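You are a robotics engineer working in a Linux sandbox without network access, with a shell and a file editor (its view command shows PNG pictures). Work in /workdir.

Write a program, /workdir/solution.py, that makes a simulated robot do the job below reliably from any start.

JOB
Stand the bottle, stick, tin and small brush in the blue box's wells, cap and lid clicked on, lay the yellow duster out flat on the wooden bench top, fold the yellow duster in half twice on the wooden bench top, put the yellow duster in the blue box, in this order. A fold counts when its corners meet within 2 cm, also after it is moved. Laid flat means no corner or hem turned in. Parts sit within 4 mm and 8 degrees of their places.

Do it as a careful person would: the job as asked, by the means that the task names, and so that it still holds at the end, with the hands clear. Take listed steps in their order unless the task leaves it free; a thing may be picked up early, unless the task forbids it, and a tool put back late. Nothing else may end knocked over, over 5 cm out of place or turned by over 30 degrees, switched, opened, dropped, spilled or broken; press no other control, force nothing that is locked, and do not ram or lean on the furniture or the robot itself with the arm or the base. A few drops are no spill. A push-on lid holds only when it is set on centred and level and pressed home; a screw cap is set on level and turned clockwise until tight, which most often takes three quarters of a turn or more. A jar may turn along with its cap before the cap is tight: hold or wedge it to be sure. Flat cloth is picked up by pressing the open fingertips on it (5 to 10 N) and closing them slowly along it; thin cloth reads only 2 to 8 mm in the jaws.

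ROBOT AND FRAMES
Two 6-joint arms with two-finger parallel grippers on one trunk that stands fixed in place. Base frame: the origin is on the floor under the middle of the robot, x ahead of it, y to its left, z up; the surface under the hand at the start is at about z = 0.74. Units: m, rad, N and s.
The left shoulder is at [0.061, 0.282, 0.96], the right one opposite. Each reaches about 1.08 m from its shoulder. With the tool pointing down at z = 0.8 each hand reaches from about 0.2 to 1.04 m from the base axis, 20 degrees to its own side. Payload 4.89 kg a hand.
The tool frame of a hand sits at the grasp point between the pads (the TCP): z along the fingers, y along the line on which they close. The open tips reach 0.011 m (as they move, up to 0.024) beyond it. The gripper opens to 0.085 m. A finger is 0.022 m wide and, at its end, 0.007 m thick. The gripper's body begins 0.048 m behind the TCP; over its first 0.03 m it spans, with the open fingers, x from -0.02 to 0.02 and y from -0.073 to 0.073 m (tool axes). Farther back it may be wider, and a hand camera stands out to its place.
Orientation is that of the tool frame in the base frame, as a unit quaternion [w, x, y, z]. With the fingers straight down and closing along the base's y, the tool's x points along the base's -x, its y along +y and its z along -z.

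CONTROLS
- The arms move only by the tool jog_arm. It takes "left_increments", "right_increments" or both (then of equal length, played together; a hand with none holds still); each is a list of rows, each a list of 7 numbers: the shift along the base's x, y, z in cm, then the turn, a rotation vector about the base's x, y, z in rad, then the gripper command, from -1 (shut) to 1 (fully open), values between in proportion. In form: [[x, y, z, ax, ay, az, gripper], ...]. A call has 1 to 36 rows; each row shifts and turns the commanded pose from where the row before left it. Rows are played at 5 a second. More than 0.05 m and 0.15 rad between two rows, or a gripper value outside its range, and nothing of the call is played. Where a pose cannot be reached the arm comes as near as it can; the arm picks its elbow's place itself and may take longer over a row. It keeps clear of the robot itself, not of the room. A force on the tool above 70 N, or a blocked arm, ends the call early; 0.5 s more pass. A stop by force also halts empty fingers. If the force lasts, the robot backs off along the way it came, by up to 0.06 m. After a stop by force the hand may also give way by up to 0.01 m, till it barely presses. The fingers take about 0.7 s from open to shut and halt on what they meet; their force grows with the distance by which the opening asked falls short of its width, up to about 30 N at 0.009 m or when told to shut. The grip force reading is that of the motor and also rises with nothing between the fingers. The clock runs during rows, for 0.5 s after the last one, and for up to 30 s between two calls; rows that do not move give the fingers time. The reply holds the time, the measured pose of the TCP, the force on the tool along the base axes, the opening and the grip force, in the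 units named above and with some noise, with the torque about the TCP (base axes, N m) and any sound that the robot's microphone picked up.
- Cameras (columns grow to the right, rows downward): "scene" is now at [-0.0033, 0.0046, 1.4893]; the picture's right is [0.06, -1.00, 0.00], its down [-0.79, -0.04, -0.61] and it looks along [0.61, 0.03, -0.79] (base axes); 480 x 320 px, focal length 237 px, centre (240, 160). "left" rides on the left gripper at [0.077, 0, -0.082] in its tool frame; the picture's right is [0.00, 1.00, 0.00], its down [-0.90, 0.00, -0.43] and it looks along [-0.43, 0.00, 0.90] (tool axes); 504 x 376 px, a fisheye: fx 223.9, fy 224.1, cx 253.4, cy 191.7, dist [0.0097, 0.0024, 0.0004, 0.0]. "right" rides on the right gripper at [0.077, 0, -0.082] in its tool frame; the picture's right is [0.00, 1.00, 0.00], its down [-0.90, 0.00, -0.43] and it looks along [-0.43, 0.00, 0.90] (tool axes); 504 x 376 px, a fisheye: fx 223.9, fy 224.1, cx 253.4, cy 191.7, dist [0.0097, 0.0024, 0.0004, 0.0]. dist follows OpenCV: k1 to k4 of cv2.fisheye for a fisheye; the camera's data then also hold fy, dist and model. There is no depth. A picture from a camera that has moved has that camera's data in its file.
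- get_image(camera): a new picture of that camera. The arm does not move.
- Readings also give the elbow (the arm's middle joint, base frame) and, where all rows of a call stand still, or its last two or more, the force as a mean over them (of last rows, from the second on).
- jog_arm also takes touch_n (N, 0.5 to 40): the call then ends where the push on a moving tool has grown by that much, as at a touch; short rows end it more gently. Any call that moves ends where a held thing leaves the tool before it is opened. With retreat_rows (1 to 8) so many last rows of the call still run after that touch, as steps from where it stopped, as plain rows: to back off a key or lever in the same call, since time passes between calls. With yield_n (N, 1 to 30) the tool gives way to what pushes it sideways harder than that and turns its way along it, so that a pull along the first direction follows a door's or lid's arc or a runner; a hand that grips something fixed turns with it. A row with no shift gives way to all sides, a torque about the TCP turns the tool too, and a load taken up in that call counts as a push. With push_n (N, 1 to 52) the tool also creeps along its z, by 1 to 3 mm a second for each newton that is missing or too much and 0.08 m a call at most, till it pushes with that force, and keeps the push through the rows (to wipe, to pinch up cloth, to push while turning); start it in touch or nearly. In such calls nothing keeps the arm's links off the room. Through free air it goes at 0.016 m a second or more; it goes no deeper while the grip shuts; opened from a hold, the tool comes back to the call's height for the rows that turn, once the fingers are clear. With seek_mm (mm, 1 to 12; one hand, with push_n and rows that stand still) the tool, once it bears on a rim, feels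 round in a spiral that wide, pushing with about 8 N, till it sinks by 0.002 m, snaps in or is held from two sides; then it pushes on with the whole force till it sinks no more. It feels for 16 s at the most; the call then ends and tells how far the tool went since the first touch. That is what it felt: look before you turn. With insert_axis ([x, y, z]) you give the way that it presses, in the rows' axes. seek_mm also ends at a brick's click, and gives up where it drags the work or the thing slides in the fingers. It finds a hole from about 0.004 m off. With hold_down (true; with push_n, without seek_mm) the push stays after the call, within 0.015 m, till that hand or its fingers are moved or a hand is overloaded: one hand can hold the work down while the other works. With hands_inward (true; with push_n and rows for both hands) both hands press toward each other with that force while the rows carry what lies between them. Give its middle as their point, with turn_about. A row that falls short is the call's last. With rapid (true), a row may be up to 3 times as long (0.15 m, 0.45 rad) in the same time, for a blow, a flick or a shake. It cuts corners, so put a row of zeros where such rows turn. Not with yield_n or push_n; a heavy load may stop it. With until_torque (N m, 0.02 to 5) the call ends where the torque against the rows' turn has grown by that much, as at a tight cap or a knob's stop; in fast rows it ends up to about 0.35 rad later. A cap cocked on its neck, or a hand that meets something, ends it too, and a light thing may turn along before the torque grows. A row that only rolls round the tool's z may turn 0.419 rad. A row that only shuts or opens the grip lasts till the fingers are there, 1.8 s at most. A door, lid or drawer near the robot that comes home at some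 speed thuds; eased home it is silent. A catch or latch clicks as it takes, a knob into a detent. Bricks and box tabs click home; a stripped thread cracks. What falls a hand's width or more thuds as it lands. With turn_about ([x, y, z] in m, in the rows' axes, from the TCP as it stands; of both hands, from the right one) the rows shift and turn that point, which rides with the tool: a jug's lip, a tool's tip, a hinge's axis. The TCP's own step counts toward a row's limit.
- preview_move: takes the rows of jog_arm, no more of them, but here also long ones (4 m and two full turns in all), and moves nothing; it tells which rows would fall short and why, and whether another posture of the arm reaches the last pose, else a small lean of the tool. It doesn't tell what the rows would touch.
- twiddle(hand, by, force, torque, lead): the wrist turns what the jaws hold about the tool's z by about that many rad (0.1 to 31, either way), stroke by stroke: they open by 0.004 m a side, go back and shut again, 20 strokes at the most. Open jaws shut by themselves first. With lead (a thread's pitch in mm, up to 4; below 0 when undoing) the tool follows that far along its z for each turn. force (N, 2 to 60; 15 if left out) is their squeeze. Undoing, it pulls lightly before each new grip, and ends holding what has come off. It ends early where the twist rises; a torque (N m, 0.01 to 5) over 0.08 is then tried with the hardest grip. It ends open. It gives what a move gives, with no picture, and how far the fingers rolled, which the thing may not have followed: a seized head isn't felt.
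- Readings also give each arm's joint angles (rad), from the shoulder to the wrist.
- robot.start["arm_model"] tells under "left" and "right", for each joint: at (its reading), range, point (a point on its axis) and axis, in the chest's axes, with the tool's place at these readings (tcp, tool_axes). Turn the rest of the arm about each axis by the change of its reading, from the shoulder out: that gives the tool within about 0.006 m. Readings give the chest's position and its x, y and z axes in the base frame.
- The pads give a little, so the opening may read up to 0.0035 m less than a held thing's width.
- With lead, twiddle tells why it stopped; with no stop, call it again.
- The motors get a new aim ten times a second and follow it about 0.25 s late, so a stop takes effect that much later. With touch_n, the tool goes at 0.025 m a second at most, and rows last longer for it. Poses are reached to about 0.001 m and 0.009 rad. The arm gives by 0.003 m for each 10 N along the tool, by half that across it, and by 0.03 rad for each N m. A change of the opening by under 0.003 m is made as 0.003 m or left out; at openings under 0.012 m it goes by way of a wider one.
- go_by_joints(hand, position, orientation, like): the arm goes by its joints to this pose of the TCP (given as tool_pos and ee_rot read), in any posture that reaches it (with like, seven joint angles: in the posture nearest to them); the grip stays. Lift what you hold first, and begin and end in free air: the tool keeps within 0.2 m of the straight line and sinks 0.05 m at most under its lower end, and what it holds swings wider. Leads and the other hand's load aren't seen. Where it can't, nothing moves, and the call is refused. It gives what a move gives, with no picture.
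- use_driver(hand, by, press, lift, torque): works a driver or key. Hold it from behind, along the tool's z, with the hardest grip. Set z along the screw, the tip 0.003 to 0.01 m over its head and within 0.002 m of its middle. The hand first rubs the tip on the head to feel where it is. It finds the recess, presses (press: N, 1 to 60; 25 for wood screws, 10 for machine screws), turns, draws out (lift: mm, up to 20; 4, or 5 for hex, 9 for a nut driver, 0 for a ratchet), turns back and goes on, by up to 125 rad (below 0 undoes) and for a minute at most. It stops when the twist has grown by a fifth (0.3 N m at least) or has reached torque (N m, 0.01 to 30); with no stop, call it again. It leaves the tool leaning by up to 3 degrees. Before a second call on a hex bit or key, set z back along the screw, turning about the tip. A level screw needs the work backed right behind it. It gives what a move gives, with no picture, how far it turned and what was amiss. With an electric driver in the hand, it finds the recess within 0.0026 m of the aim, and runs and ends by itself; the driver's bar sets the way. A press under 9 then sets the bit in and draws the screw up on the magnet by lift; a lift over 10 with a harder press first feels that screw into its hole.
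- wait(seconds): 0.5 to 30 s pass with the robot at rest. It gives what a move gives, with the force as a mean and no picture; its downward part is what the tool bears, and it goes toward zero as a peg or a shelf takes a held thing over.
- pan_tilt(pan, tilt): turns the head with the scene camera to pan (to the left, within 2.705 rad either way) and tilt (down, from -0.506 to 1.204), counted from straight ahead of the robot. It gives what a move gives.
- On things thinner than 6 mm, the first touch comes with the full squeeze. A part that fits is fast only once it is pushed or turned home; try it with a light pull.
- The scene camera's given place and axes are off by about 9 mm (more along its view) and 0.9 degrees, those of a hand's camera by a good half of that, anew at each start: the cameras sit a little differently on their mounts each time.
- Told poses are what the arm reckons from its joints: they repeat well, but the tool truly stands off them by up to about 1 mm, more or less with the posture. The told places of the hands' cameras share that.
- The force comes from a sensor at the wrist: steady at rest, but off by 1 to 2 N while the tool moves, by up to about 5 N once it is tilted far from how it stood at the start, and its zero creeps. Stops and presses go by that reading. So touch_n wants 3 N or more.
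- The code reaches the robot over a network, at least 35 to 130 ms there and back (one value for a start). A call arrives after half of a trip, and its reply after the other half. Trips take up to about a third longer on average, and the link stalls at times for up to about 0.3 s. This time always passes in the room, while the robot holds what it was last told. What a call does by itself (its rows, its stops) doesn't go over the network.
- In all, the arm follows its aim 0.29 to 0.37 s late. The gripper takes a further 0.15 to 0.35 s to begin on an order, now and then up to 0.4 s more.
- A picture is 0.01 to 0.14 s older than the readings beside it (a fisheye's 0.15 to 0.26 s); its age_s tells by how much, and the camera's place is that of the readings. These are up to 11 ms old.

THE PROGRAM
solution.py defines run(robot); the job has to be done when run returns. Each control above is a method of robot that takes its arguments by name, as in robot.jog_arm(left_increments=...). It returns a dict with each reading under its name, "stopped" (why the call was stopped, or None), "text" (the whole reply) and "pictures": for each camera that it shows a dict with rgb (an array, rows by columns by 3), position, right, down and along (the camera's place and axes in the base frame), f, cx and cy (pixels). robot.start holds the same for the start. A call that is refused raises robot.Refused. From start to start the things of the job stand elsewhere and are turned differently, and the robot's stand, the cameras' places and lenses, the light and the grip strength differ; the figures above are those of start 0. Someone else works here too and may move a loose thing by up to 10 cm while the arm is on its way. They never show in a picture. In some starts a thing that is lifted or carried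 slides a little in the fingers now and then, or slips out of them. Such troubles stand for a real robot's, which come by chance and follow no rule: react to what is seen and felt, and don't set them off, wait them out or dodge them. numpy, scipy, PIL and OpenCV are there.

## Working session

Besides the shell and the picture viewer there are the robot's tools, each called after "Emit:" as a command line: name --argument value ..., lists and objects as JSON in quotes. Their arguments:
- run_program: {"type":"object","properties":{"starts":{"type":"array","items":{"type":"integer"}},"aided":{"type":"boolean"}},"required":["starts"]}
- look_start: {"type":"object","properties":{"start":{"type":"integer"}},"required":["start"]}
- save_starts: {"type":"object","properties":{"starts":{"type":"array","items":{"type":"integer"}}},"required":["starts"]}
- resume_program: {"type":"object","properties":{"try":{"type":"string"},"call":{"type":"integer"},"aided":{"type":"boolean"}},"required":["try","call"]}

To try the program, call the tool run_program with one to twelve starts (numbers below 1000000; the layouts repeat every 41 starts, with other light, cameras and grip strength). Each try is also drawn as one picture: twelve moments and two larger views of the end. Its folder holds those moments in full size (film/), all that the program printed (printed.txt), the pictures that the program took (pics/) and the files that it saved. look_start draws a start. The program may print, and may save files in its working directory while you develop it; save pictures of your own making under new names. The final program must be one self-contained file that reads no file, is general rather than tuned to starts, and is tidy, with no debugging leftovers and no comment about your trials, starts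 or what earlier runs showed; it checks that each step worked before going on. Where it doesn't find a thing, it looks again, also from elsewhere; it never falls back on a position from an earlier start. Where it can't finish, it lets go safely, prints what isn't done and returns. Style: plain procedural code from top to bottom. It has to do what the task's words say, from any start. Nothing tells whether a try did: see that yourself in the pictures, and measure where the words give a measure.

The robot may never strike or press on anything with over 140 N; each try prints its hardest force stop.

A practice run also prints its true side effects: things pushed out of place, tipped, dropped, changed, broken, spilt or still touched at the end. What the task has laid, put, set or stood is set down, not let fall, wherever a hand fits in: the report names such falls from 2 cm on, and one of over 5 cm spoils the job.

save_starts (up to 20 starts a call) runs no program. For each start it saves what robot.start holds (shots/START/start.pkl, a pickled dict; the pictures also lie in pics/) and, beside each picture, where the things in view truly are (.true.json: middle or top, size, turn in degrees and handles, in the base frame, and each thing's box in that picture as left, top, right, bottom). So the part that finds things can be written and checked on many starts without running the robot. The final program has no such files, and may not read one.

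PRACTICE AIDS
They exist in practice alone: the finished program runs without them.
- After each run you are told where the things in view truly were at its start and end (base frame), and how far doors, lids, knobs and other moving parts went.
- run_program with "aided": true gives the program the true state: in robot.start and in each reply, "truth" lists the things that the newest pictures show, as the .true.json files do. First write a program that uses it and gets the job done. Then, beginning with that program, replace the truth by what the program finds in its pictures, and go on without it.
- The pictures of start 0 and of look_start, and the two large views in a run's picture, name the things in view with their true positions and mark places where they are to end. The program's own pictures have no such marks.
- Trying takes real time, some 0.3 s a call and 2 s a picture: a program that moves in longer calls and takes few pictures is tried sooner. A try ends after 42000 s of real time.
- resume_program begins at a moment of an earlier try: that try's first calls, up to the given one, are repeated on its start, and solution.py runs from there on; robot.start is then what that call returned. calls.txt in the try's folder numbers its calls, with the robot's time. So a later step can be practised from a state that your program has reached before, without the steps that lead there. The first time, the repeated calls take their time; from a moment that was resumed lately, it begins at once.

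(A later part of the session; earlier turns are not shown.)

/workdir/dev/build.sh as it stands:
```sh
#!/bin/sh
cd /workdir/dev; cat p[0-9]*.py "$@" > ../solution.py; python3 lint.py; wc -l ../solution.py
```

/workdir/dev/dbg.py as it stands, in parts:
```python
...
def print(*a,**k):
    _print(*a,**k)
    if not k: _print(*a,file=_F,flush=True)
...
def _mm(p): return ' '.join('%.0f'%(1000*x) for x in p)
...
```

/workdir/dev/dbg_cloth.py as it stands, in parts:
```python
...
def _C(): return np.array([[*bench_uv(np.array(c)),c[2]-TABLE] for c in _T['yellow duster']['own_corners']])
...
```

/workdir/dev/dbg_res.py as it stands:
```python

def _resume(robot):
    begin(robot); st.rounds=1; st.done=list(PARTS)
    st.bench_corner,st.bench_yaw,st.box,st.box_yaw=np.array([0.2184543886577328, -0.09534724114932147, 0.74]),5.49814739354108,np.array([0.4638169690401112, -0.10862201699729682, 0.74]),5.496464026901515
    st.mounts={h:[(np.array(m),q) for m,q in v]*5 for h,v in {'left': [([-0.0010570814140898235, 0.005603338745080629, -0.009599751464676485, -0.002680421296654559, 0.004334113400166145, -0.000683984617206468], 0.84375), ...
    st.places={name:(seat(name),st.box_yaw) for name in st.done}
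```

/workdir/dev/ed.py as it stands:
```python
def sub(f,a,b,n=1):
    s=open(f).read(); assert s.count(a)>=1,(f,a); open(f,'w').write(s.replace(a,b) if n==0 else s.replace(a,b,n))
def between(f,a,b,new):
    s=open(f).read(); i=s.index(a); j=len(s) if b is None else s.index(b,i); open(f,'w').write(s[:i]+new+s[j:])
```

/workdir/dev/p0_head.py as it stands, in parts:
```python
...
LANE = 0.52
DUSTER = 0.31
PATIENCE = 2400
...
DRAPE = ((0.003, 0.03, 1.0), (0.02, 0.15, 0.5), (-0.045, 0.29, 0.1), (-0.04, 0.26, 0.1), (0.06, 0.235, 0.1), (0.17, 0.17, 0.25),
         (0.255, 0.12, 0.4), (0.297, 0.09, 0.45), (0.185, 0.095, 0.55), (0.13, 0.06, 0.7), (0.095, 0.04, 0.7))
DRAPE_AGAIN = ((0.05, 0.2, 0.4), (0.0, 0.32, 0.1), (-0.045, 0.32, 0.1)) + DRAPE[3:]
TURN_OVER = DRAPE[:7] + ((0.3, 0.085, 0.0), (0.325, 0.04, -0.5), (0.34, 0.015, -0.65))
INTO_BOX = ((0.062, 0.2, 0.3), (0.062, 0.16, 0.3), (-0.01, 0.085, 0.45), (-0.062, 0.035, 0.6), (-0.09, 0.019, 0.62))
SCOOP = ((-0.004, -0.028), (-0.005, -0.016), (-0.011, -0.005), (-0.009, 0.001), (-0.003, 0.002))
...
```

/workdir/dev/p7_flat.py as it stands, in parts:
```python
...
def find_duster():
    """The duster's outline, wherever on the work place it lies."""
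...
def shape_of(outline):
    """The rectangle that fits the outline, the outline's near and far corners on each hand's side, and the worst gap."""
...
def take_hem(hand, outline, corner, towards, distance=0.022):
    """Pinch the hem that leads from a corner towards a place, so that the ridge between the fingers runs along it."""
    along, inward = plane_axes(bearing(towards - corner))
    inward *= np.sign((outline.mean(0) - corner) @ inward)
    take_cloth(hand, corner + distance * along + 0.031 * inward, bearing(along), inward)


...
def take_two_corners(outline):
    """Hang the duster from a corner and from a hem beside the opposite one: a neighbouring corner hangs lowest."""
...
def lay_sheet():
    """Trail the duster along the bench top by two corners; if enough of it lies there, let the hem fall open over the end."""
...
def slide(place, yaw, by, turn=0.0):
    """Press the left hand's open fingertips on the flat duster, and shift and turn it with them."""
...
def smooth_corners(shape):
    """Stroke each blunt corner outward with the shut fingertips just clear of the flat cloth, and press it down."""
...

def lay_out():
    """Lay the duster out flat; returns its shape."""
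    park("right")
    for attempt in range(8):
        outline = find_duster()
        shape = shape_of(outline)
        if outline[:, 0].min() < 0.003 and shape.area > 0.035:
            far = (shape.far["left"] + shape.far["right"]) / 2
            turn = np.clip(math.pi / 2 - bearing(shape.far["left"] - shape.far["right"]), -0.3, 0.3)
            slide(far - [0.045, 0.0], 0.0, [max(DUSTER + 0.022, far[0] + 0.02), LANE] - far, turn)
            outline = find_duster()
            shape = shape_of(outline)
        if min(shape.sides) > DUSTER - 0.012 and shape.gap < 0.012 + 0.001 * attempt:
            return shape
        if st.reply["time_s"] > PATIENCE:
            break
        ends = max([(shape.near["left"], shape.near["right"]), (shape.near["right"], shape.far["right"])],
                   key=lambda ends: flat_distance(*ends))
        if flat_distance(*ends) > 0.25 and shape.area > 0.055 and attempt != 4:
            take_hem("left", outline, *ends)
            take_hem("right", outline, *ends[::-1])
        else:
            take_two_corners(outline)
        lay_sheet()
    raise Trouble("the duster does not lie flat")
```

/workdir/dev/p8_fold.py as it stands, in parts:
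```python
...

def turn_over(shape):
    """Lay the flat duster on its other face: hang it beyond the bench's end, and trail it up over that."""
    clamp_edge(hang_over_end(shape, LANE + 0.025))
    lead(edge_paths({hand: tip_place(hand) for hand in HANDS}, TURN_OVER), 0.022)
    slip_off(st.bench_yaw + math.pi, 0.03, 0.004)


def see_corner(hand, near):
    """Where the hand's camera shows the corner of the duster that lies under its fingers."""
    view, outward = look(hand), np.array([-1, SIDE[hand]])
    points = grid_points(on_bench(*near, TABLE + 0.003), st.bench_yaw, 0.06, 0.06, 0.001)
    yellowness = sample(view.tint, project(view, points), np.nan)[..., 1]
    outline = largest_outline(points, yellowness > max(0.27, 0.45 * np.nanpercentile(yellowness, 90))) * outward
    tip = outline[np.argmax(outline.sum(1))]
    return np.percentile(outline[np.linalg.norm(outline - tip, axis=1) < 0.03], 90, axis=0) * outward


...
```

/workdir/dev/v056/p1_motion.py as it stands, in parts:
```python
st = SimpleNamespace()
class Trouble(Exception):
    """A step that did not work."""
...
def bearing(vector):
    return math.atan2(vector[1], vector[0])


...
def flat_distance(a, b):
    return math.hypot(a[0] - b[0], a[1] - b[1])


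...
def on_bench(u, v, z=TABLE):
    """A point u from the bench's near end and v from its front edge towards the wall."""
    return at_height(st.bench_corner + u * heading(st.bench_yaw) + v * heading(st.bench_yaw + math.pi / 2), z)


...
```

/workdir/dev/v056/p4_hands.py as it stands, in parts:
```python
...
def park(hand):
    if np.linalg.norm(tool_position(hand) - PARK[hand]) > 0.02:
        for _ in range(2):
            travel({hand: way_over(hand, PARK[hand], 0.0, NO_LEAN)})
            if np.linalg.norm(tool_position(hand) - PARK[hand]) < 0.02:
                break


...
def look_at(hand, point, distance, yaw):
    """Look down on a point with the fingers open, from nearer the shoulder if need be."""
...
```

```bash
cd /workdir/dev; cat p5_parts.py
```

```text
# ---------------------------------------------------------------- the parts

def grip_width(name, turn):
    """The width of a part between jaws whose yaw is turned by this much from the part's own."""
    size = PARTS[name].size
    return 2 * (size[int(abs(math.cos(turn)) > 0.7)] if np.ndim(size) else size)


def grasp_pose(name, place, yaw, tilt, width):
    """The pose that holds an upright part, the fingers tilted about the line on which they close."""
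    part, lean = PARTS[name], tilt * heading(yaw)[:2]
    contact = place + (part.height - part.depth + 0.006 * math.cos(tilt) + 0.011 * abs(math.sin(tilt))) * UP
    return contact - attitude(yaw, lean).apply([0, 0, tip_length(width) - 0.006]), yaw, lean


def room_for(hand, position, yaw, lean, width, cylinders):
    """The gripper's clearance in this pose, or None if the arm cannot come down to it from above."""
    if can_reach(hand, position, yaw, lean) and can_reach(hand, position + 0.08 * UP, yaw, lean):
        arm = arm_shape(hand, position, attitude(yaw, lean))[2]
        return clearance(np.r_[gripper_balls(position, yaw, lean, width), arm], cylinders)
    return None


def seat_yaws(name, turn):
    """The yaws in which a hand may set the part in, the best first."""
    if name == "brush":
        return [st.box_yaw + turn, st.box_yaw + turn + math.pi]
    return [st.box_yaw + side * (math.pi / 2 + off) for off in (0, 0.4, -0.4, 0.8, -0.8) for side in (1, -1)]


def seating_yaw(hand, name, turn, tilt):
    """The yaw in which the hand has most room to set the part in, or None."""
    width, cylinders = grip_width(name, turn), posts(name, "box", "duster", *PARTS[name].closes[:1])
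    rooms = [(room_for(hand, *grasp_pose(name, seat(name), yaw, tilt, width), width + 0.01, cylinders), yaw)
             for yaw in seat_yaws(name, turn)]
    rooms = [(min(room, 0.006), yaw) for room, yaw in rooms if room is not None and room > 0.001]
    return max(rooms, key=lambda option: option[0])[1] if rooms else None


def plan_grasp(name, *leaving_out):
    """The hand, its turn from the part's yaw and its tilt that take the part best and can also set it in."""
    place, part_yaw = st.places[name]
    cylinders, options = posts(name, *leaving_out), []
    cylinders = cylinders[np.hypot(*(cylinders[:, :2] - place[:2]).T) < 0.2]
    turns = np.arange(4) * math.pi / 2 if name == "brush" else np.arange(24) * math.pi / 12
    for tilt in sorted(np.arange(-8, 9) / 10, key=abs):
        if options and min(options)[0] < abs(tilt):
            break
        for hand in HANDS:
            for turn in turns:
                width = grip_width(name, turn)
                position, yaw, lean = grasp_pose(name, place, part_yaw + turn, tilt, width)
                room = room_for(hand, position, yaw, lean, width + 0.012, np.r_[cylinders, np.zeros((1, 4))])
                if room is not None and room > 0.0005 and seating_yaw(hand, name, turn, tilt) is not None:
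                    cost = (abs(tilt) + 25 * max(0.0, 0.012 - room) + 0.05 * (hand == "right") + 4 * (width - 0.02)
                            + 0.04 * abs(wrap(yaw - arm_heading(hand, position))))
                    options.append((cost - 4 * (grip_width(name, 0.0) - 0.02), hand, turn, tilt))
    return min(options)[1:] if options else None


def check_hold(hand, width):
    if not width - 0.007 < opening(hand) < width + 0.002:
        raise Trouble("the part is not in the %s hand" % hand)


def cloth_at_fingers(view, middle, yaw, width):
    """Whether the view shows the duster where the fingers would close on a low part."""
    if middle[2] > TABLE + 0.032:
        return False
    swept = [grid_points(middle + side * (width / 2 + 0.003) * heading(yaw + math.pi / 2), yaw, 0.012, 0.006, 0.003)
             for side in (-1, 1)]
    return any(np.nanmean(sample(likeness(view, YELLOW), project(view, points))) > 0.08 for points in swept)


def take(name):
    """Pick a part up; returns the hand, its turn from the part's yaw and its tilt."""
    plan, height = plan_grasp(name) or plan_grasp(name, "duster"), 0.05
    for _ in range(6):
        if plan is None:
            raise Trouble("there is no way to take hold of the %s" % name)
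        hand, turn, tilt = plan
        width = grip_width(name, turn)
        place, yaw = st.places[name]
        position, tool_yaw, lean = grasp_pose(name, place, yaw + turn, tilt, width)
        st.grip[hand] = grip_command(width + 0.012)
        go(hand, position + (PARTS[name].depth + height) * UP, tool_yaw, lean)
        view = look(hand)
        found = measure_part(view, name, place)
        if found is None:
            st.not_upright[name].append(place)
            raise Trouble("the %s is not where it was" % name)
        st.places[name] = found[0], yaw + wrap(found[1] - yaw, math.pi)
        if height < 0.05 and flat_distance(found[0], place) < 0.004:
            break
        if flat_distance(found[0], place) > 0.006:
            plan = plan_grasp(name) or plan_grasp(name, "duster")
        height = 0.022
    place, yaw = st.places[name]
    position, tool_yaw, lean = grasp_pose(name, place, yaw + turn, tilt, width)
    if cloth_at_fingers(view, place + (PARTS[name].height - PARTS[name].depth / 2) * UP, tool_yaw, width):
        pull_duster_from(place)
        raise Trouble("the duster lay on the %s" % name)
    settle(hand, at_height(position, tool_position(hand)[2]), tool_yaw, lean)
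    if settle(hand, position, tool_yaw, lean, 0.005, touch_n=8):
        raise Trouble("the fingers met something on their way to the %s" % name)
    set_jaws([hand], width - 0.002)
    play({hand: [[0.0] * 6 + [-1.0]] * 2})
    check_hold(hand, width)
    to_tool = tool_rotation(hand).inv()
    st.load[hand] = name, to_tool.apply(place - tool_position(hand)) * [1, 0, 1], to_tool * Rotation.from_euler("z", yaw)
    return hand, turn, tilt


def carrying_pose(hand, foot, yaw):
    """The pose of the hand in which its load stands upright at foot, with the hand at about this yaw."""
    _, offset, turn = st.load[hand]
    rotation = turn.inv()
    rotation = Rotation.from_euler("z", yaw - yaw_and_lean(rotation)[0]) * rotation
    return (foot - rotation.apply(offset), *yaw_and_lean(rotation))


def load_foot(hand):
    return tool_position(hand) + tool_rotation(hand).apply(st.load[hand][1])


def measure_load(hand, view):
    """See whether the part has slid or tipped between the fingers, and if so take it as it now sits."""
    name, _, turn = st.load[hand]
    before = tool_rotation(hand) * turn
    if name != "brush":
        before = before * Rotation.from_euler("z", bearing(turn.inv().apply([0, 1, 0])) - math.pi / 2)
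    across = np.abs((before.inv() * tool_rotation(hand)).apply([0, 1, 0]))[:2] > 0.7
    spans = [*np.where(across, 0.001, 0.01), 0.012, *(0.15 * across), 0]
    foot, rotation, quality = fit_part(view, name, load_foot(hand), before, spans)
    points = silhouette(PARTS[name].tiers, before.inv().apply(view.position - load_foot(hand)))[0]
    moved = project(view, foot + rotation.apply(points)) - project(view, load_foot(hand) + before.apply(points))
    if quality > 0.2 and np.linalg.norm(moved, axis=1).mean() > 4.5:
        to_tool = tool_rotation(hand).inv()
        st.load[hand] = name, to_tool.apply(foot - tool_position(hand)), to_tool * rotation


def find_seat(view, name):
    """Where the view shows that the part's foot belongs, or None."""
    part = PARTS[name]
    if part.well:
        found = fit_wells(view) or (find_box([view], grid_points(st.box, st.box_yaw, 0.13, 0.13, 0.01), st.box_yaw)
                                    and fit_box(view) and fit_wells(view))
        return seat(name) if found else None
    found = measure_part(view, part.closes[0], seat(part.closes[0]), FOAM - WELL_FLOOR)
    return found and found[0] + part.closes[1] * UP


def lower_load(hand, target, yaw, entry):
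    """Lower the load till it bears; returns how far its foot then is above the target."""
    settle(hand, *carrying_pose(hand, at_height(target, load_foot(hand)[2]), yaw))
    if not settle(hand, *carrying_pose(hand, target + (entry + 0.006) * UP, yaw), 0.005, touch_n=6):
        play({hand: [[0, 0, -0.2, 0, 0, 0, -1.0]] * int(entry / 0.002 + 7)}, touch_n=5)
    return load_foot(hand)[2] - target[2]


def release(hand, width):
    """Open the fingers a little and lift them off."""
    name = st.load[hand][0]
    st.places[name], st.load[hand] = (load_foot(hand), st.box_yaw), None
    set_jaws([hand], width + 0.01)
    play({hand: still_rows(hand, 2)})
    shift(hand, (PARTS[name].depth + 0.02) * UP, 0.02)


def set_in(hand, name, turn, tilt):
    """Carry the held part to its well, or onto the part that it closes, and let go of it there."""
    part, width = PARTS[name], grip_width(name, turn)
    entry = FOAM - WELL_FLOOR if part.well else PARTS[part.closes[0]].height - part.closes[1]
    for attempt in range(2):
        yaw = seating_yaw(hand, name, turn, tilt)
        if yaw is None:
            break
        hover = seat(name) + (entry + 0.03) * UP + (0.025 + np.max(part.size)) * heading(yaw)
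        cylinders = posts(name)
        while clearance(load_balls(hand, *carrying_pose(hand, hover, yaw)), cylinders) < 0.015:
            hover += 0.005 * UP
        go(hand, *carrying_pose(hand, hover, yaw), 0.03)
        check_hold(hand, width)
        view = look(hand)
        if attempt:
            measure_load(hand, view)
        target = find_seat(view, name)
        if target is None:
            break
        yaw += wrap(st.box_yaw + turn - yaw, math.pi) * (name == "brush")
        short = lower_load(hand, target, yaw, entry)
        check_hold(hand, width)
        if short > 0.005:
            play({hand: still_rows(hand, 30)}, push_n=8, seek_mm=4, insert_axis=[0, 0, -1])
            short = load_foot(hand)[2] - target[2]
        if -0.008 < short < 0.005 + 0.002 * bool(part.well):
            release(hand, width)
            return
        shift(hand, 0.02 * UP, 0.01)
    raise Trouble("the %s did not go in" % name)


def press_home(hand, name):
    """Press a cap or lid on with the shut fingertips, till it clicks."""
    top = st.places[name][0] + PARTS[name].height * UP
    yaw = seating_yaw(hand, name, 0.0, 0.0)
    st.grip[hand] = -1.0
    go(hand, top + (tip_length(0.0) + 0.02) * UP, yaw)
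    play({hand: still_rows(hand, 4)})
    settle(hand, top + (tip_length(0.0) + 0.005) * UP, yaw)
    play({hand: [[0, 0, -0.2, 0, 0, 0, -1.0]] * 10}, touch_n=4)
    for force in (30, 50):
        play({hand: still_rows(hand, 10)}, push_n=force)
        if any("snap" in line or "click" in line for line in st.heard):
            break
    shift(hand, 0.03 * UP, 0.015)
    if not any("snap" in line or "click" in line for line in st.heard):
        raise Trouble("the %s did not click on" % name)


def see_at_seat(view, name):
    """The part's place and yaw, if the view shows it at its seat."""
    found = measure_part(view, name, seat(name), FOAM - WELL_FLOOR if PARTS[name].well else 0.0)
    return found if found and flat_distance(found[0], seat(name)) < 0.008 else None


def check_seated(hand, name):
    """Look at a part that has been set in."""
    yaw = tool_yaw(hand)
    st.grip[hand] = 1.0
    go(hand, at_height(seat(name) + 0.04 * heading(yaw), 0.9), yaw)
    found = see_at_seat(look(hand), name)
    if found is None:
        raise Trouble("the %s does not sit in its place" % name)
    st.places[name] = found


def free_spot(hand, suits):
    """The nearest spot of the bench top, and the hand's yaw there, at which there is room for its load."""
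    cylinders, spots = posts(st.load[hand][0]), bench_points(0.02)[3:-3, 3:-3].reshape(-1, 3)
    for spot in sorted(spots, key=lambda spot: flat_distance(spot, tool_position(hand))):
        if clearance(np.array([[*spot, 0.065]]), cylinders) > 0:
            for turn in (0.0, 0.8, -0.8, 1.6, -1.6, 2.4, -2.4, math.pi):
                room = room_for(hand, *carrying_pose(hand, spot, tool_yaw(hand) + turn), opening(hand) + 0.01, cylinders)
                if room is not None and room > 0.005 and suits(spot, turn):
                    return spot, tool_yaw(hand) + turn
    return None


def lay_aside(hand, suits):
    """Lower the hand's load onto a free spot of the bench top, or onto what is under it if there is none."""
    found = free_spot(hand, suits)
    if found:
        go(hand, *carrying_pose(hand, found[0] + 0.025 * UP, found[1]), 0.03)
        lower_load(hand, *found, 0.004)
    else:
        play({hand: [[0, 0, -0.4, 0, 0, 0, -1.0]] * 60}, touch_n=5)
    release(hand, opening(hand))


def free_hand(hand):
    """After a mishap, set down what the hand still holds, open it and lift it."""
    if st.load[hand] is not None and opening(hand) > 0.015:
        try:
            lay_aside(hand, lambda spot, turn: True)
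        except Trouble as trouble:
            print(trouble)
    st.load[hand] = None
    if st.grip[hand] < -0.9:
        st.grip[hand] = grip_command(opening(hand) + 0.012)
        play({hand: still_rows(hand, 4)})
    if tool_position(hand)[2] < 0.9:
        shift(hand, 0.06 * UP, 0.02)


def best_lie(views, lies, places, yaws, cell=0.003):
    """The lie, place and yaw that explain most of what the views show, and the share of the part's skin that they do show."""
    places, options = places.reshape(-1, 3), []
    for lie in lies:
        for yaw in yaws:
            back = Rotation.from_euler("z", -yaw)
            patterns = [lie_pattern(lie, back.apply(unit(view.position - places.mean(0))), cell) for view in views]
            shown = sum(pattern_scores([view], pattern, places, yaw) for view, pattern in zip(views, patterns))
            area = sum(max(weight, 0) for pattern in patterns for _, _, weight in pattern)
            options.append((shown.max() - 0.35 * area, lie, places[np.argmax(shown)], yaw, shown.max() / area))
    return max(options, key=lambda option: option[0])[1:]


def showing(views, point):
    return [view for view in views if np.isfinite(sample(view.tint, project(view, point), np.nan)).all()]


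def likely_places(views, name, lies):
    """Up to four places at which the views may show the part, the likeliest first."""
    places, yaws = on_ground(bench_points(0.006)[2:-2, 2:-2].reshape(-1, 3)), np.arange(12) * math.pi / 6
    for other in [seat(name)] + [place for other, (place, _) in st.places.items() if other != name]:
        places = places[np.hypot(*(places - other)[:, :2].T) > 0.03]
    for green in st.patches["tray"][0][::4] if name == "cap" and "tray" in st.patches else ():
        places = places[np.hypot(*(places[:, :2] - green).T) > 0.02]
    found, best = [], []
    for lie in lies:
        pattern = lie_pattern(lie, UP, 0.006)
        colour = max(pattern, key=lambda item: item[2])[0]
        free = places_showing(views, colour, places[(places[:, 2] < TABLE + 0.02) | (colour != DARK)], 0.8 * lie.height)
        scores = np.max([pattern_scores(views, pattern, free, yaw) for yaw in yaws], 0)
        for _ in range(3):
            near = free[np.argmax(scores)]
            scores[np.hypot(*(free - near)[:, :2].T) < 0.04] = -np.inf
            if showing(views, near):
                found.append(best_lie(showing(views, near), [lie], grid_points(near, 0.0, 0.009, 0.009, 0.003), yaws, 0.004))
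    for _, place, _, share in sorted(found, key=lambda option: -option[3]):
        if share > 0.12 and all(flat_distance(place, other) > 0.035 for other in best):
            best.append(place)
    if name in st.places and all(flat_distance(st.places[name][0], other) > 0.02 for other in best[:3]):
        best.insert(1, st.places[name][0])
    return best[:4]


def see_lie(views, name, lies, near):
    """Look closely at a place: the part's lie there, where to hold it, the yaw from its foot end, and how well that fits."""
    hand = min(HANDS, key=lambda hand: flat_distance(shoulder(hand), near))
    park(HANDS[hand == "left"])
    close = [look_at(hand, near + 0.02 * heading(st.bench_yaw), 0.15, st.bench_yaw)]
    lie, place, yaw, share = best_lie(close + showing(views, near), lies,
                                      on_ground(grid_points(near, 0.0, 0.036, 0.036, 0.003)), np.arange(24) * math.pi / 12)
    if name == "cap" and lie is lies[1] and share > 0.25:
        facing = arm_heading(hand, place) + wrap(yaw - arm_heading(hand, place), math.pi)
        close.append(look_at(hand, place - 0.055 * heading(facing), 0.1, facing))
        lie, place, yaw, _ = best_lie(close, [lie], grid_points(place, 0.0, 0.012, 0.012, 0.002), [yaw, yaw + math.pi])
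    return best_lie(close, [lie], grid_points(place, 0.0, 0.006, 0.006, 0.001), yaw + np.linspace(-0.25, 0.25, 11), 0.002)


def find_lie(views, name):
    """The lie, place and yaw of a part that may have toppled, or None."""
    lies, seen = ways_to_lie(name), []
    for near in likely_places(views, name, lies):
        seen.append(see_lie(views, name, lies, near))
        if seen[-1][3] > 0.45:
            break
    best = max(seen, key=lambda option: option[3], default=None)
    return best[:3] if best and best[3] > 0.26 else None


def toppled_grasp(name, lie, place, yaw, to_tip):
    """A hand and its pose that take a toppled part, or None; to tip it, the fingers must point well towards its foot end."""
    cylinders = posts(name, "duster")
    for tilt in (0.8, 0.7, 0.9, 0.6, 1.0) if to_tip else sorted(np.arange(-9, 6) / 10, key=abs):
        lean = -tilt * heading(yaw)[:2]
        contact = place + max(0.004 + 0.006 * math.cos(tilt) + 0.011 * abs(math.sin(tilt)), lie.height / 2 - 0.004) * UP
        for facing in (yaw, yaw + math.pi):
            position = contact - attitude(facing, lean).apply([0, 0, tip_length(lie.width) - 0.006])
            camera_above_foot = (position + attitude(facing, lean).apply(CAMERA_AT) - place) @ heading(yaw) + lie.grip
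            for hand in HANDS:
                room = room_for(hand, position, facing, lean, lie.width + 0.016, cylinders)
                if room is not None and room > 0.002 and (camera_above_foot > 0.04 or not to_tip):
                    return hand, position, facing, lean
    return None


def tip_up(name, lie, place, yaw):
    """Take a toppled part and stand it on its foot end; or first lay it where a hand can take it that way."""
    direct = toppled_grasp(name, lie, place, yaw, True)
    grasp = direct or toppled_grasp(name, lie, place, yaw, False)
    if grasp is None:
        raise Trouble("there is no way to take hold of the toppled %s" % name)
    hand, position, facing, lean = grasp
    st.grip[hand] = grip_command(lie.width + 0.016)
    go(hand, position + 0.05 * UP, facing, lean)
    if settle(hand, position, facing, lean, 0.005, touch_n=8) and tool_position(hand)[2] > position[2] + 0.005:
        raise Trouble("the fingers met something on their way to the toppled %s" % name)
    set_jaws([hand], lie.width - 0.002)
    play({hand: [[0.0] * 6 + [-1.0]] * 2})
    check_hold(hand, lie.width + 0.001)
    foot, rotation = place, Rotation.from_euler("z", yaw)
    if direct:
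        foot = place + lie.height / 2 * UP - lie.grip * heading(yaw)
        rotation = Rotation.from_euler("zyz", [math.pi / 2, math.pi / 2, yaw])
    to_tool = tool_rotation(hand).inv()
    st.load[hand] = name, to_tool.apply(foot - tool_position(hand)) * [1, 0, 1], to_tool * rotation
    shift(hand, 0.08 * UP, 0.02)
    lay_aside(hand, lambda spot, turn: direct or toppled_grasp(name, lie, spot, yaw + turn, True))


def find_again(name):
    """After a mishap, look for the part anew, at its seat too, and stand it up if it has toppled."""
    for _ in range(4):
        views = survey()
        if st.lifted == name:
            st.lifted = None
            found = see_at_seat(look_at("left", seat(name), 0.17, st.bench_yaw), name)
            if found:
                st.places[name] = found
                return
        found = name in SKINS and find_lie(views, name)
        if not found:
            return
        lie, place, yaw = found
        st.places[name] = place, yaw + math.pi / 2
        if lie.upright:
            return
        tip_up(name, lie, place, yaw)
    raise Trouble("the %s does not stand" % name)


def pack_part(name):
    """Stand one part in its well, or click it onto the part that it closes."""
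    for attempt in range(8):
        try:
            if attempt:
                find_again(name)
            elif not st.rounds:
                survey()
            if name not in st.places:
                raise Trouble("the %s was not found" % name)
            hand, turn, tilt = take(name)
            st.heard, st.lifted = [], name
            set_in(hand, name, turn, tilt)
            if not PARTS[name].well:
                press_home(hand, name)
            check_seated(hand, name)
            st.done.append(name)
            return
        except Trouble as trouble:
            print("%s: %s" % (name, trouble))
            for hand in HANDS:
                free_hand(hand)
    raise Trouble("the %s is not in the box" % name)
```

```bash
cd /workdir/dev; cat > x1.py <<'EOF'
def _see(tag):
    o=find_duster(); s=shape_of(o); C=_C()
    print(tag,_mm(s.sides),'gaps',_mm([g for g,_ in s.corner_gaps]),'|',' | '.join(_mm(c) for c in C),_T['yellow duster']['lies_open']); return o,s
def _close(c):
    look_at('left',on_bench(*(c-[0.03,0])),0.09,st.bench_yaw)
def _back(tag):
    outline,shape=_see(tag+' laid')
    if outline[:, 0].min() < 0.003 and shape.area > 0.035:
        far = (shape.far["left"] + shape.far["right"]) / 2
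        turn = np.clip(math.pi / 2 - bearing(shape.far["left"] - shape.far["right"]), -0.3, 0.3)
        slide(far - [0.045, 0.0], 0.0, [max(DUSTER + 0.022, far[0] + 0.02), LANE] - far, turn)
        return _see(tag+' back')
    return outline,shape
def _run(robot):
    _resume(robot); o,s=_see('before')
    ends=(s.near['right'],s.corner_gaps[3][1])
    take_hem("left", o, *ends); take_hem("right", o, *ends[::-1]); lay_sheet()
    o,s=_back('right edge')
    gap,c=max(s.corner_gaps,key=lambda x:x[0]); _close(c)
    if gap>0.008:
        far=(s.far['left']+s.far['right'])/2; near=(s.near['left']+s.near['right'])/2
        slide(near+[0.1,0],0.0,np.array([-0.07,0.0]))
        o,s=_back('overhung')
        gap,c=max(s.corner_gaps,key=lambda x:x[0]); _close(c)
EOF
./build.sh dbg.py dbg_cloth.py dbg_res.py x1.py; cat t47.py
```

```text
unused ['smooth_corners', 'turn_over']
2022 ../solution.py
from ulib import *
for s in (0,39,44,45,46,48,54,7,10,23,37,34):
    T=truth(s) if s>=44 else {t['name']:t for t in (lambda j:j if isinstance(j,list) else j.get('things',j))(json.load(open(f'/workdir/shots/{s}/pics/000_scene.true.json')))}
    begin(NoRobot(start(s))); setbench(T); st.box=on_bench(0.185,0.165); st.box_yaw=st.bench_yaw; st.done=list(PARTS); st.places={n:(seat(n),st.box_yaw) for n in PARTS}
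    L=LANE+0.025; P=edge_paths({h:np.array([-0.003,L+SIDE[h]*0.13]) for h in HANDS},TURN_OVER+((0.37,0.02,-0.65),(0.37,0.1,-0.65)))
    out=[]
    for h in HANDS:
        for k in range(6,12):
            want=bench_lean(edge_attitude(h,(TURN_OVER+((0,0,-.65),)*2)[k][2])[1]); p=P[h][k]
            out.append('%.2f/%.0f'%(np.linalg.norm(p[2]-want),1000*clearance(np.r_[gripper_balls(*p,0.0),arm_shape(h,p[0],attitude(*p[1:]))[2]],posts())))
    print(s,st.bench_corner[:2],' '.join(out))
```

Emit:
resume_program --try "056_start54" --call 256 --aided true

```text
start 54: the program ran to its end; ended at 538 s after 57 calls; force stops 0; side effects: none; picture: runs/060_start54/film.png
truly, at the start (base frame, m): cleaner bottle middle [0.48, 0.116, 0.79], turned -97.0 degrees; filler stick middle [0.649, -0.08, 0.769], turned 32.0 degrees; wax tin middle [0.769, 0.101, 0.759], turned 51.0 degrees; seam brush middle [0.683, -0.026, 0.757], turned 1.0 degrees; bottle cap middle [0.552, 0.162, 0.753], turned -112.0 degrees; tin lid middle [0.771, -0.267, 0.745], turned -127.0 degrees; yellow duster middle [0.631, 0.104, 0.757], its own corners [[0.654, 0.16, 0.75], [0.726, 0.146, 0.744], [0.559, 0.045, 0.741], [0.534, 0.107, 0.741]], 26% lying open; wooden bench top top [1.029, -0.343, 0.74], turned -45.0 degrees; blue box top [0.436, -0.082, 0.744], turned -45.0 degrees; care kit box middle [0.463, -0.11, 0.756], turned -45.0 degrees; green tray middle [0.601, -0.361, 0.752], turned -45.0 degrees
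truly, at the end (base frame, m): cleaner bottle middle [0.601, -0.135, 0.804], turned -18.0 degrees; filler stick middle [0.565, -0.17, 0.783], turned 168.0 degrees; wax tin middle [0.526, -0.208, 0.773], turned 110.0 degrees; seam brush middle [0.483, -0.251, 0.771], turned -45.0 degrees; bottle cap middle [0.601, -0.135, 0.846], turned -16.0 degrees; tin lid middle [0.526, -0.208, 0.79], turned -82.0 degrees; yellow duster middle [0.71, 0.147, 0.741], its own corners [[0.712, -0.073, 0.741], [0.494, 0.148, 0.741], [0.704, 0.367, 0.741], [0.927, 0.157, 0.741]], 98% lying open; wooden bench top top [1.029, -0.343, 0.74], turned -45.0 degrees; blue box top [0.437, -0.083, 0.744], turned -45.0 degrees; green tray middle [0.601, -0.361, 0.752], turned -45.0 degrees
before 312 306 gaps 2 10 4 19 | 328 672 1 | 317 378 1 | 26 364 1 | 16 661 1 0.96
right edge laid 249 310 gaps 4 2 4 5 | 247 369 1 | 1 382 -51 | -3 676 -62 | 245 684 1 0.82
right edge back 316 309 gaps 4 7 12 7 | 326 360 1 | 14 376 1 | 23 679 1 | 330 677 1 0.98
overhung laid 263 309 gaps 0 4 4 6 | 253 361 1 | 0 378 -42 | -3 679 -44 | 262 674 1 0.86
overhung back 316 309 gaps 2 8 12 6 | 333 365 1 | 23 367 1 | 17 670 1 | 323 679 1 0.98
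```

```bash
cd /workdir/dev; ls ../runs/060_start54/pics | grep png | tr '\n' ' '; sed -n 1,40p ushow.py; cat um.py; cat ../runs/060_start54/say.txt | cut -c1-200
```

```text
296_left.png 299_left.png 311_scene.png 314_left.png 316_right.png 324_left.png 333_left.png 336_left.png 344_left.png 353_left.png 356_left.png # ushow.py [-n cols] [-s size] [-c u,v,half] run:n,n : rectified pictures of unaided runs, with measured shape
from ulib import *
a=sys.argv[1:]; N=6; S=200; U,V,H=0.17,0.5,0.24; TXT=False
while a[0][0]=='-':
    if a[0]=='-n': N=int(a[1])
    if a[0]=='-s': S=int(a[1])
    if a[0]=='-t': TXT=True
    if a[0]=='-c': U,V,H=map(float,a[1].split(','))
    a=a[2:]
ims=[]
for x in a:
    r,idx=x.split(':'); r=r.replace('s','_start'); E=uload(r)
    for i in idx.split(','):
        k=int(i.rstrip('b')); e=E[k if k>=0 else sorted(E)[k]]; v=uview(e); cell=2*H/S
        pts=grid_points(on_bench(*((U,V) if i[-1]!='b' else (0.15,0.17)),TABLE+0.002),st.bench_yaw,H,H,cell/2)
        im=cv2.resize(np.clip(sample(v.rgb,project(v,pts)),0,255).astype(np.uint8),(S,S),interpolation=cv2.INTER_AREA)
        im=np.ascontiguousarray(im[::-1,::-1]); cv2.putText(im,'%s:%d'%(r[9:],e['n']),(2,12),0,0.42,(255,255,255)); ims.append(im)
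        try:
            s=shape_of(duster_outline(v)); cv2.putText(im,'%.0f x %.0f g%.0f'%(*(1000*s.sides),1000*s.gap),(2,S-4),0,0.42,(255,255,255))
        except Trouble: pass
while len(ims)%N and len(ims)>N: ims.append(ims[0]*0)
cv2.imwrite('/tmp/m.png',np.vstack([np.hstack(ims[k:k+N]) for k in range(0,len(ims),N)])[...,::-1])
# um.py [-n cols] [-s size] [-b x0,y0,x1,y1] run:n,n,... raw pictures of unaided runs
import sys,glob,cv2,numpy as np
a=sys.argv[1:]; N=4; S=300; B=(64,0,440,376)
while a[0][0]=='-':
    if a[0]=='-n': N=int(a[1])
    if a[0]=='-s': S=int(a[1])
    if a[0]=='-b': B=tuple(map(int,a[1].split(',')))
    a=a[2:]
ims=[]
for x in a:
    r,idx=x.split(':')
    for i in idx.split(','):
        f=glob.glob('/workdir/runs/%s/pics/%03d_*.png'%(r.replace('s','_start'),int(i)))[0]
        im=cv2.resize(cv2.imread(f)[B[1]:B[3],B[0]:B[2]],(S,S*(B[3]-B[1])//(B[2]-B[0])),interpolation=cv2.INTER_AREA); cv2.putText(im,r[4:]+':'+f.split('/')[-1][:-4],(2,12),0,0.42,(255,255,255)); ims.append(im)
while len(ims)%N and len(ims)>N: ims.append(ims[0]*0)
cv2.imwrite('/tmp/m.png',np.vstack([np.hstack(ims[k:k+N]) for k in range(0,len(ims),N)]))
[3 443s p0] see_duster  328 672 1 | 317 378 1 | 26 364 1 | 16 661 1 open 0.96
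[3 443s p0] shape_of sides 312 306 yaw 1.4 gap 19 near 16 660, 28 358, far 329 670, 325 373,
before 312 306 gaps 2 10 4 19 | 328 672 1 | 317 378 1 | 26 364 1 | 16 661 1 0.96
[7 452s p0] pinch left 49 390 0.01 op 0.0022
[11 464s p0] pinch right 317 392 -3.13 op 0.0022
[14 470s p1] lift_and_stretch 0.270 314 387 41 | 330 373 291 | 326 688 297 | 314 681 48 open 0.08
[19 477s p3] share_behind 0.8157
[27 491s p4] see_duster  247 369 1 | 1 382 -51 | -3 676 -62 | 245 684 1 open 0.82
[27 491s p4] shape_of sides 249 310 yaw 0.2 gap 8 near -2 676, -2 368, far 246 684, 247 370,
right edge laid 249 310 gaps 4 2 4 5 | 247 369 1 | 1 382 -51 | -3 676 -62 | 245 684 1 0.82
[35 504s p5] see_duster  326 360 1 | 14 376 1 | 23 679 1 | 330 677 1 open 0.98
[35 504s p5] shape_of sides 316 309 yaw -1.6 gap 12 near 23 681, 14 371, far 332 676, 326 362,
right edge back 316 309 gaps 4 7 12 7 | 326 360 1 | 14 376 1 | 23 679 1 | 330 677 1 0.98
[46 521s p7] see_duster  253 361 1 | 0 378 -42 | -3 679 -44 | 262 674 1 open 0.86
[46 521s p7] shape_of sides 263 309 yaw -1.1 gap 6 near -2 680, -3 366, far 263 673, 255 363,
overhung laid 263 309 gaps 0 4 4 6 | 253 361 1 | 0 378 -42 | -3 679 -44 | 262 674 1 0.86
[54 534s p8] see_duster  333 365 1 | 23 367 1 | 17 670 1 | 323 679 1 open 0.98
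[54 534s p8] shape_of sides 316 309 yaw 0.8 gap 12 near 17 672, 21 361, far 325 679, 333 366,
overhung back 316 309 gaps 2 8 12 6 | 333 365 1 | 23 367 1 | 17 670 1 | 323 679 1 0.98
```

```bash
cd /workdir/dev; rm -f /tmp/m.png; python3 um.py -n 3 -s 376 060s54:296,333,353,336,356,324
```

```text
(no output)
```

View /tmp/m.png

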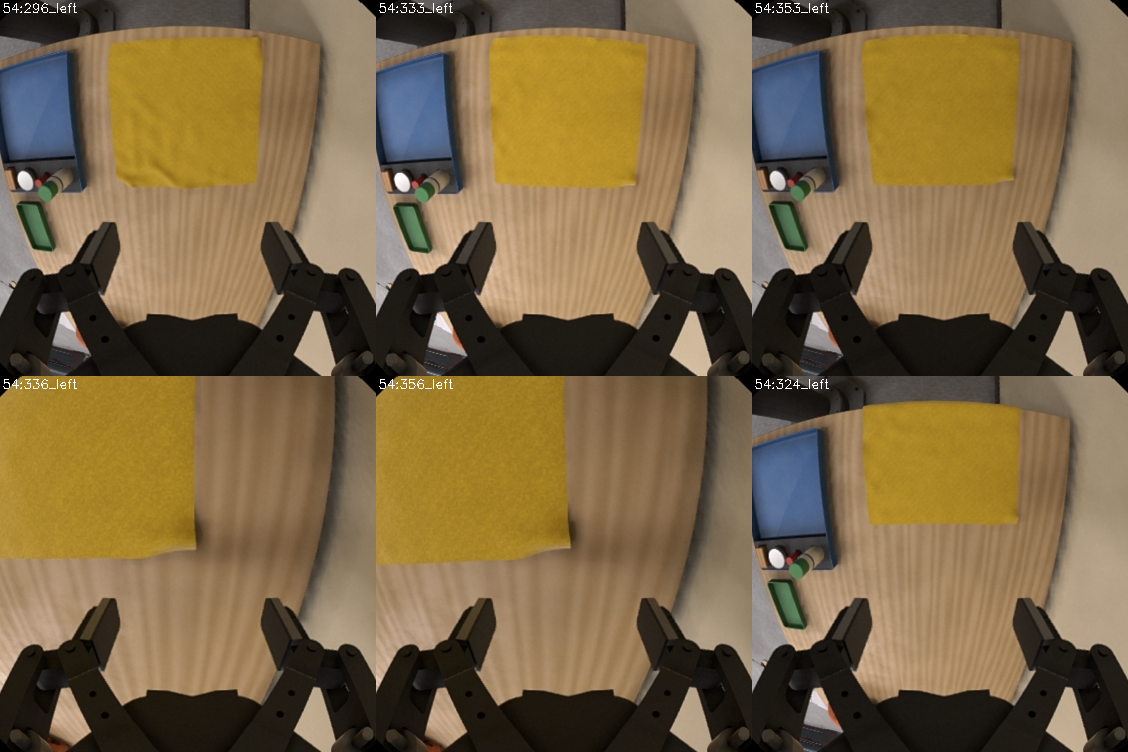

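```bash
cd /workdir/dev; cat > /tmp/e.py <<'EOF'
from ed import *
between('p8_fold.py','def turn_over(shape):','def see_corner(','')
sub('p0_head.py','TURN_OVER = DRAPE[:7] + ((0.3, 0.085, 0.0), (0.325, 0.04, -0.5), (0.34, 0.015, -0.65))\n','')
between('p7_flat.py','def lay_out():',None,'''def lies_open(shape, gap):
    return min(shape.sides) > DUSTER - 0.012 and shape.gap < gap


def tidy_sheet():
    """Draw the duster back from over the bench's end and smooth its corners, as need be; returns its outline and shape."""
    outline = find_duster()
    shape = shape_of(outline)
    if outline[:, 0].min() < 0.003 and shape.area > 0.035:
        far = (shape.far["left"] + shape.far["right"]) / 2
        turn = np.clip(math.pi / 2 - bearing(shape.far["left"] - shape.far["right"]), -0.3, 0.3)
        slide(far - [0.045, 0.0], 0.0, [max(DUSTER + 0.022, far[0] + 0.02), LANE] - far, turn)
        outline = find_duster()
        shape = shape_of(outline)
    if lies_open(shape, 0.032) and not lies_open(shape, 0.009):
        smooth_corners(shape)
        outline = find_duster()
    return outline, shape_of(outline)


def best_edge(shape):
    """The ends of the edge to lift next: the longer one in reach, or that which brings a blunt corner to the bench's end."""
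    edges = [(shape.near["left"], shape.near["right"]), (shape.near["right"], shape.far["right"])]
    if lies_open(shape, 0.032):
        return edges[np.argmax([gap for gap, _ in shape.corner_gaps]) // 2]
    return max(edges, key=lambda ends: flat_distance(*ends))


def lay_out():
    """Lay the duster out flat; returns its shape."""
    park("right")
    for attempt in range(8):
        outline, shape = tidy_sheet()
        if lies_open(shape, 0.011 + 0.0005 * attempt):
            return shape
        if st.reply["time_s"] > PATIENCE:
            break
        ends = best_edge(shape)
        if flat_distance(*ends) > 0.25 and shape.area > 0.055 and (attempt != 4 or lies_open(shape, 0.032)):
            take_hem("left", outline, *ends)
            take_hem("right", outline, *ends[::-1])
        else:
            take_two_corners(outline)
        lay_sheet()
    raise Trouble("the duster does not lie flat")
''')
EOF
PYTHONPATH=. python3 /tmp/e.py; ./build.sh; cat uflat.py; cat ucall.py
```

```text
1922 ../solution.py
# uflat.py RUN : all full-size sheet sightings with the four corner gaps (nearL nearR farL farR | side)
from ulib import *
def gaps(o,s):
    A=plane_axes(s.yaw); P=(o-s.middle)@A.T; h=s.sides/2
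    return [np.linalg.norm(P*g-h,axis=1).min() for g in np.array([[-1,1],[-1,-1],[1,1],[1,-1]])]
for r in sorted(glob.glob('/workdir/runs/%s*'%sys.argv[1])):
    r=r.split('/')[-1]; E=uload(r); out=[]
    for n,e in E.items():
        if e['hand']!='left' or e['pos'][2]<0.96 or e['rot'][2,2]>-0.9 or n<150: continue
        try: o=duster_outline(uview(e)); s=shape_of(o)
        except Trouble: continue
        if s.area>0.075 and o[:,0].min()>0.003: out.append('%d:%.0fx%.0f[%s|%.0f]'%(n,*(1000*s.sides),' '.join('%.0f'%(1000*g) for g in gaps(o,s)),1000*s.gap))
    print(r[9:],' '.join(out),flush=True)
# ucall.py RUN pic : call number and time of that picture; prints st constants for a resume
from ulib import *
r=sys.argv[1]; E=uload(r); k=sorted(E).index(int(sys.argv[2]))
print([l for l in open(f'/workdir/runs/{r}/calls.txt') if 'get_image' in l][k])
open('dbg_res.py','w').write('''
def _resume(robot):
    begin(robot); st.rounds=1; st.done=list(PARTS)
    st.bench_corner,st.bench_yaw,st.box,st.box_yaw=np.array(%r),%r,np.array(%r),%r
    st.mounts={h:[(np.array(m),q) for m,q in v]*5 for h,v in %r.items()}
    st.places={name:(seat(name),st.box_yaw) for name in st.done}
'''%(st.bench_corner.tolist(),float(st.bench_yaw),st.box.tolist(),float(st.box_yaw),{h:[(m.tolist(),q) for m,q in v] for h,v in st.mounts.items()}))
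```

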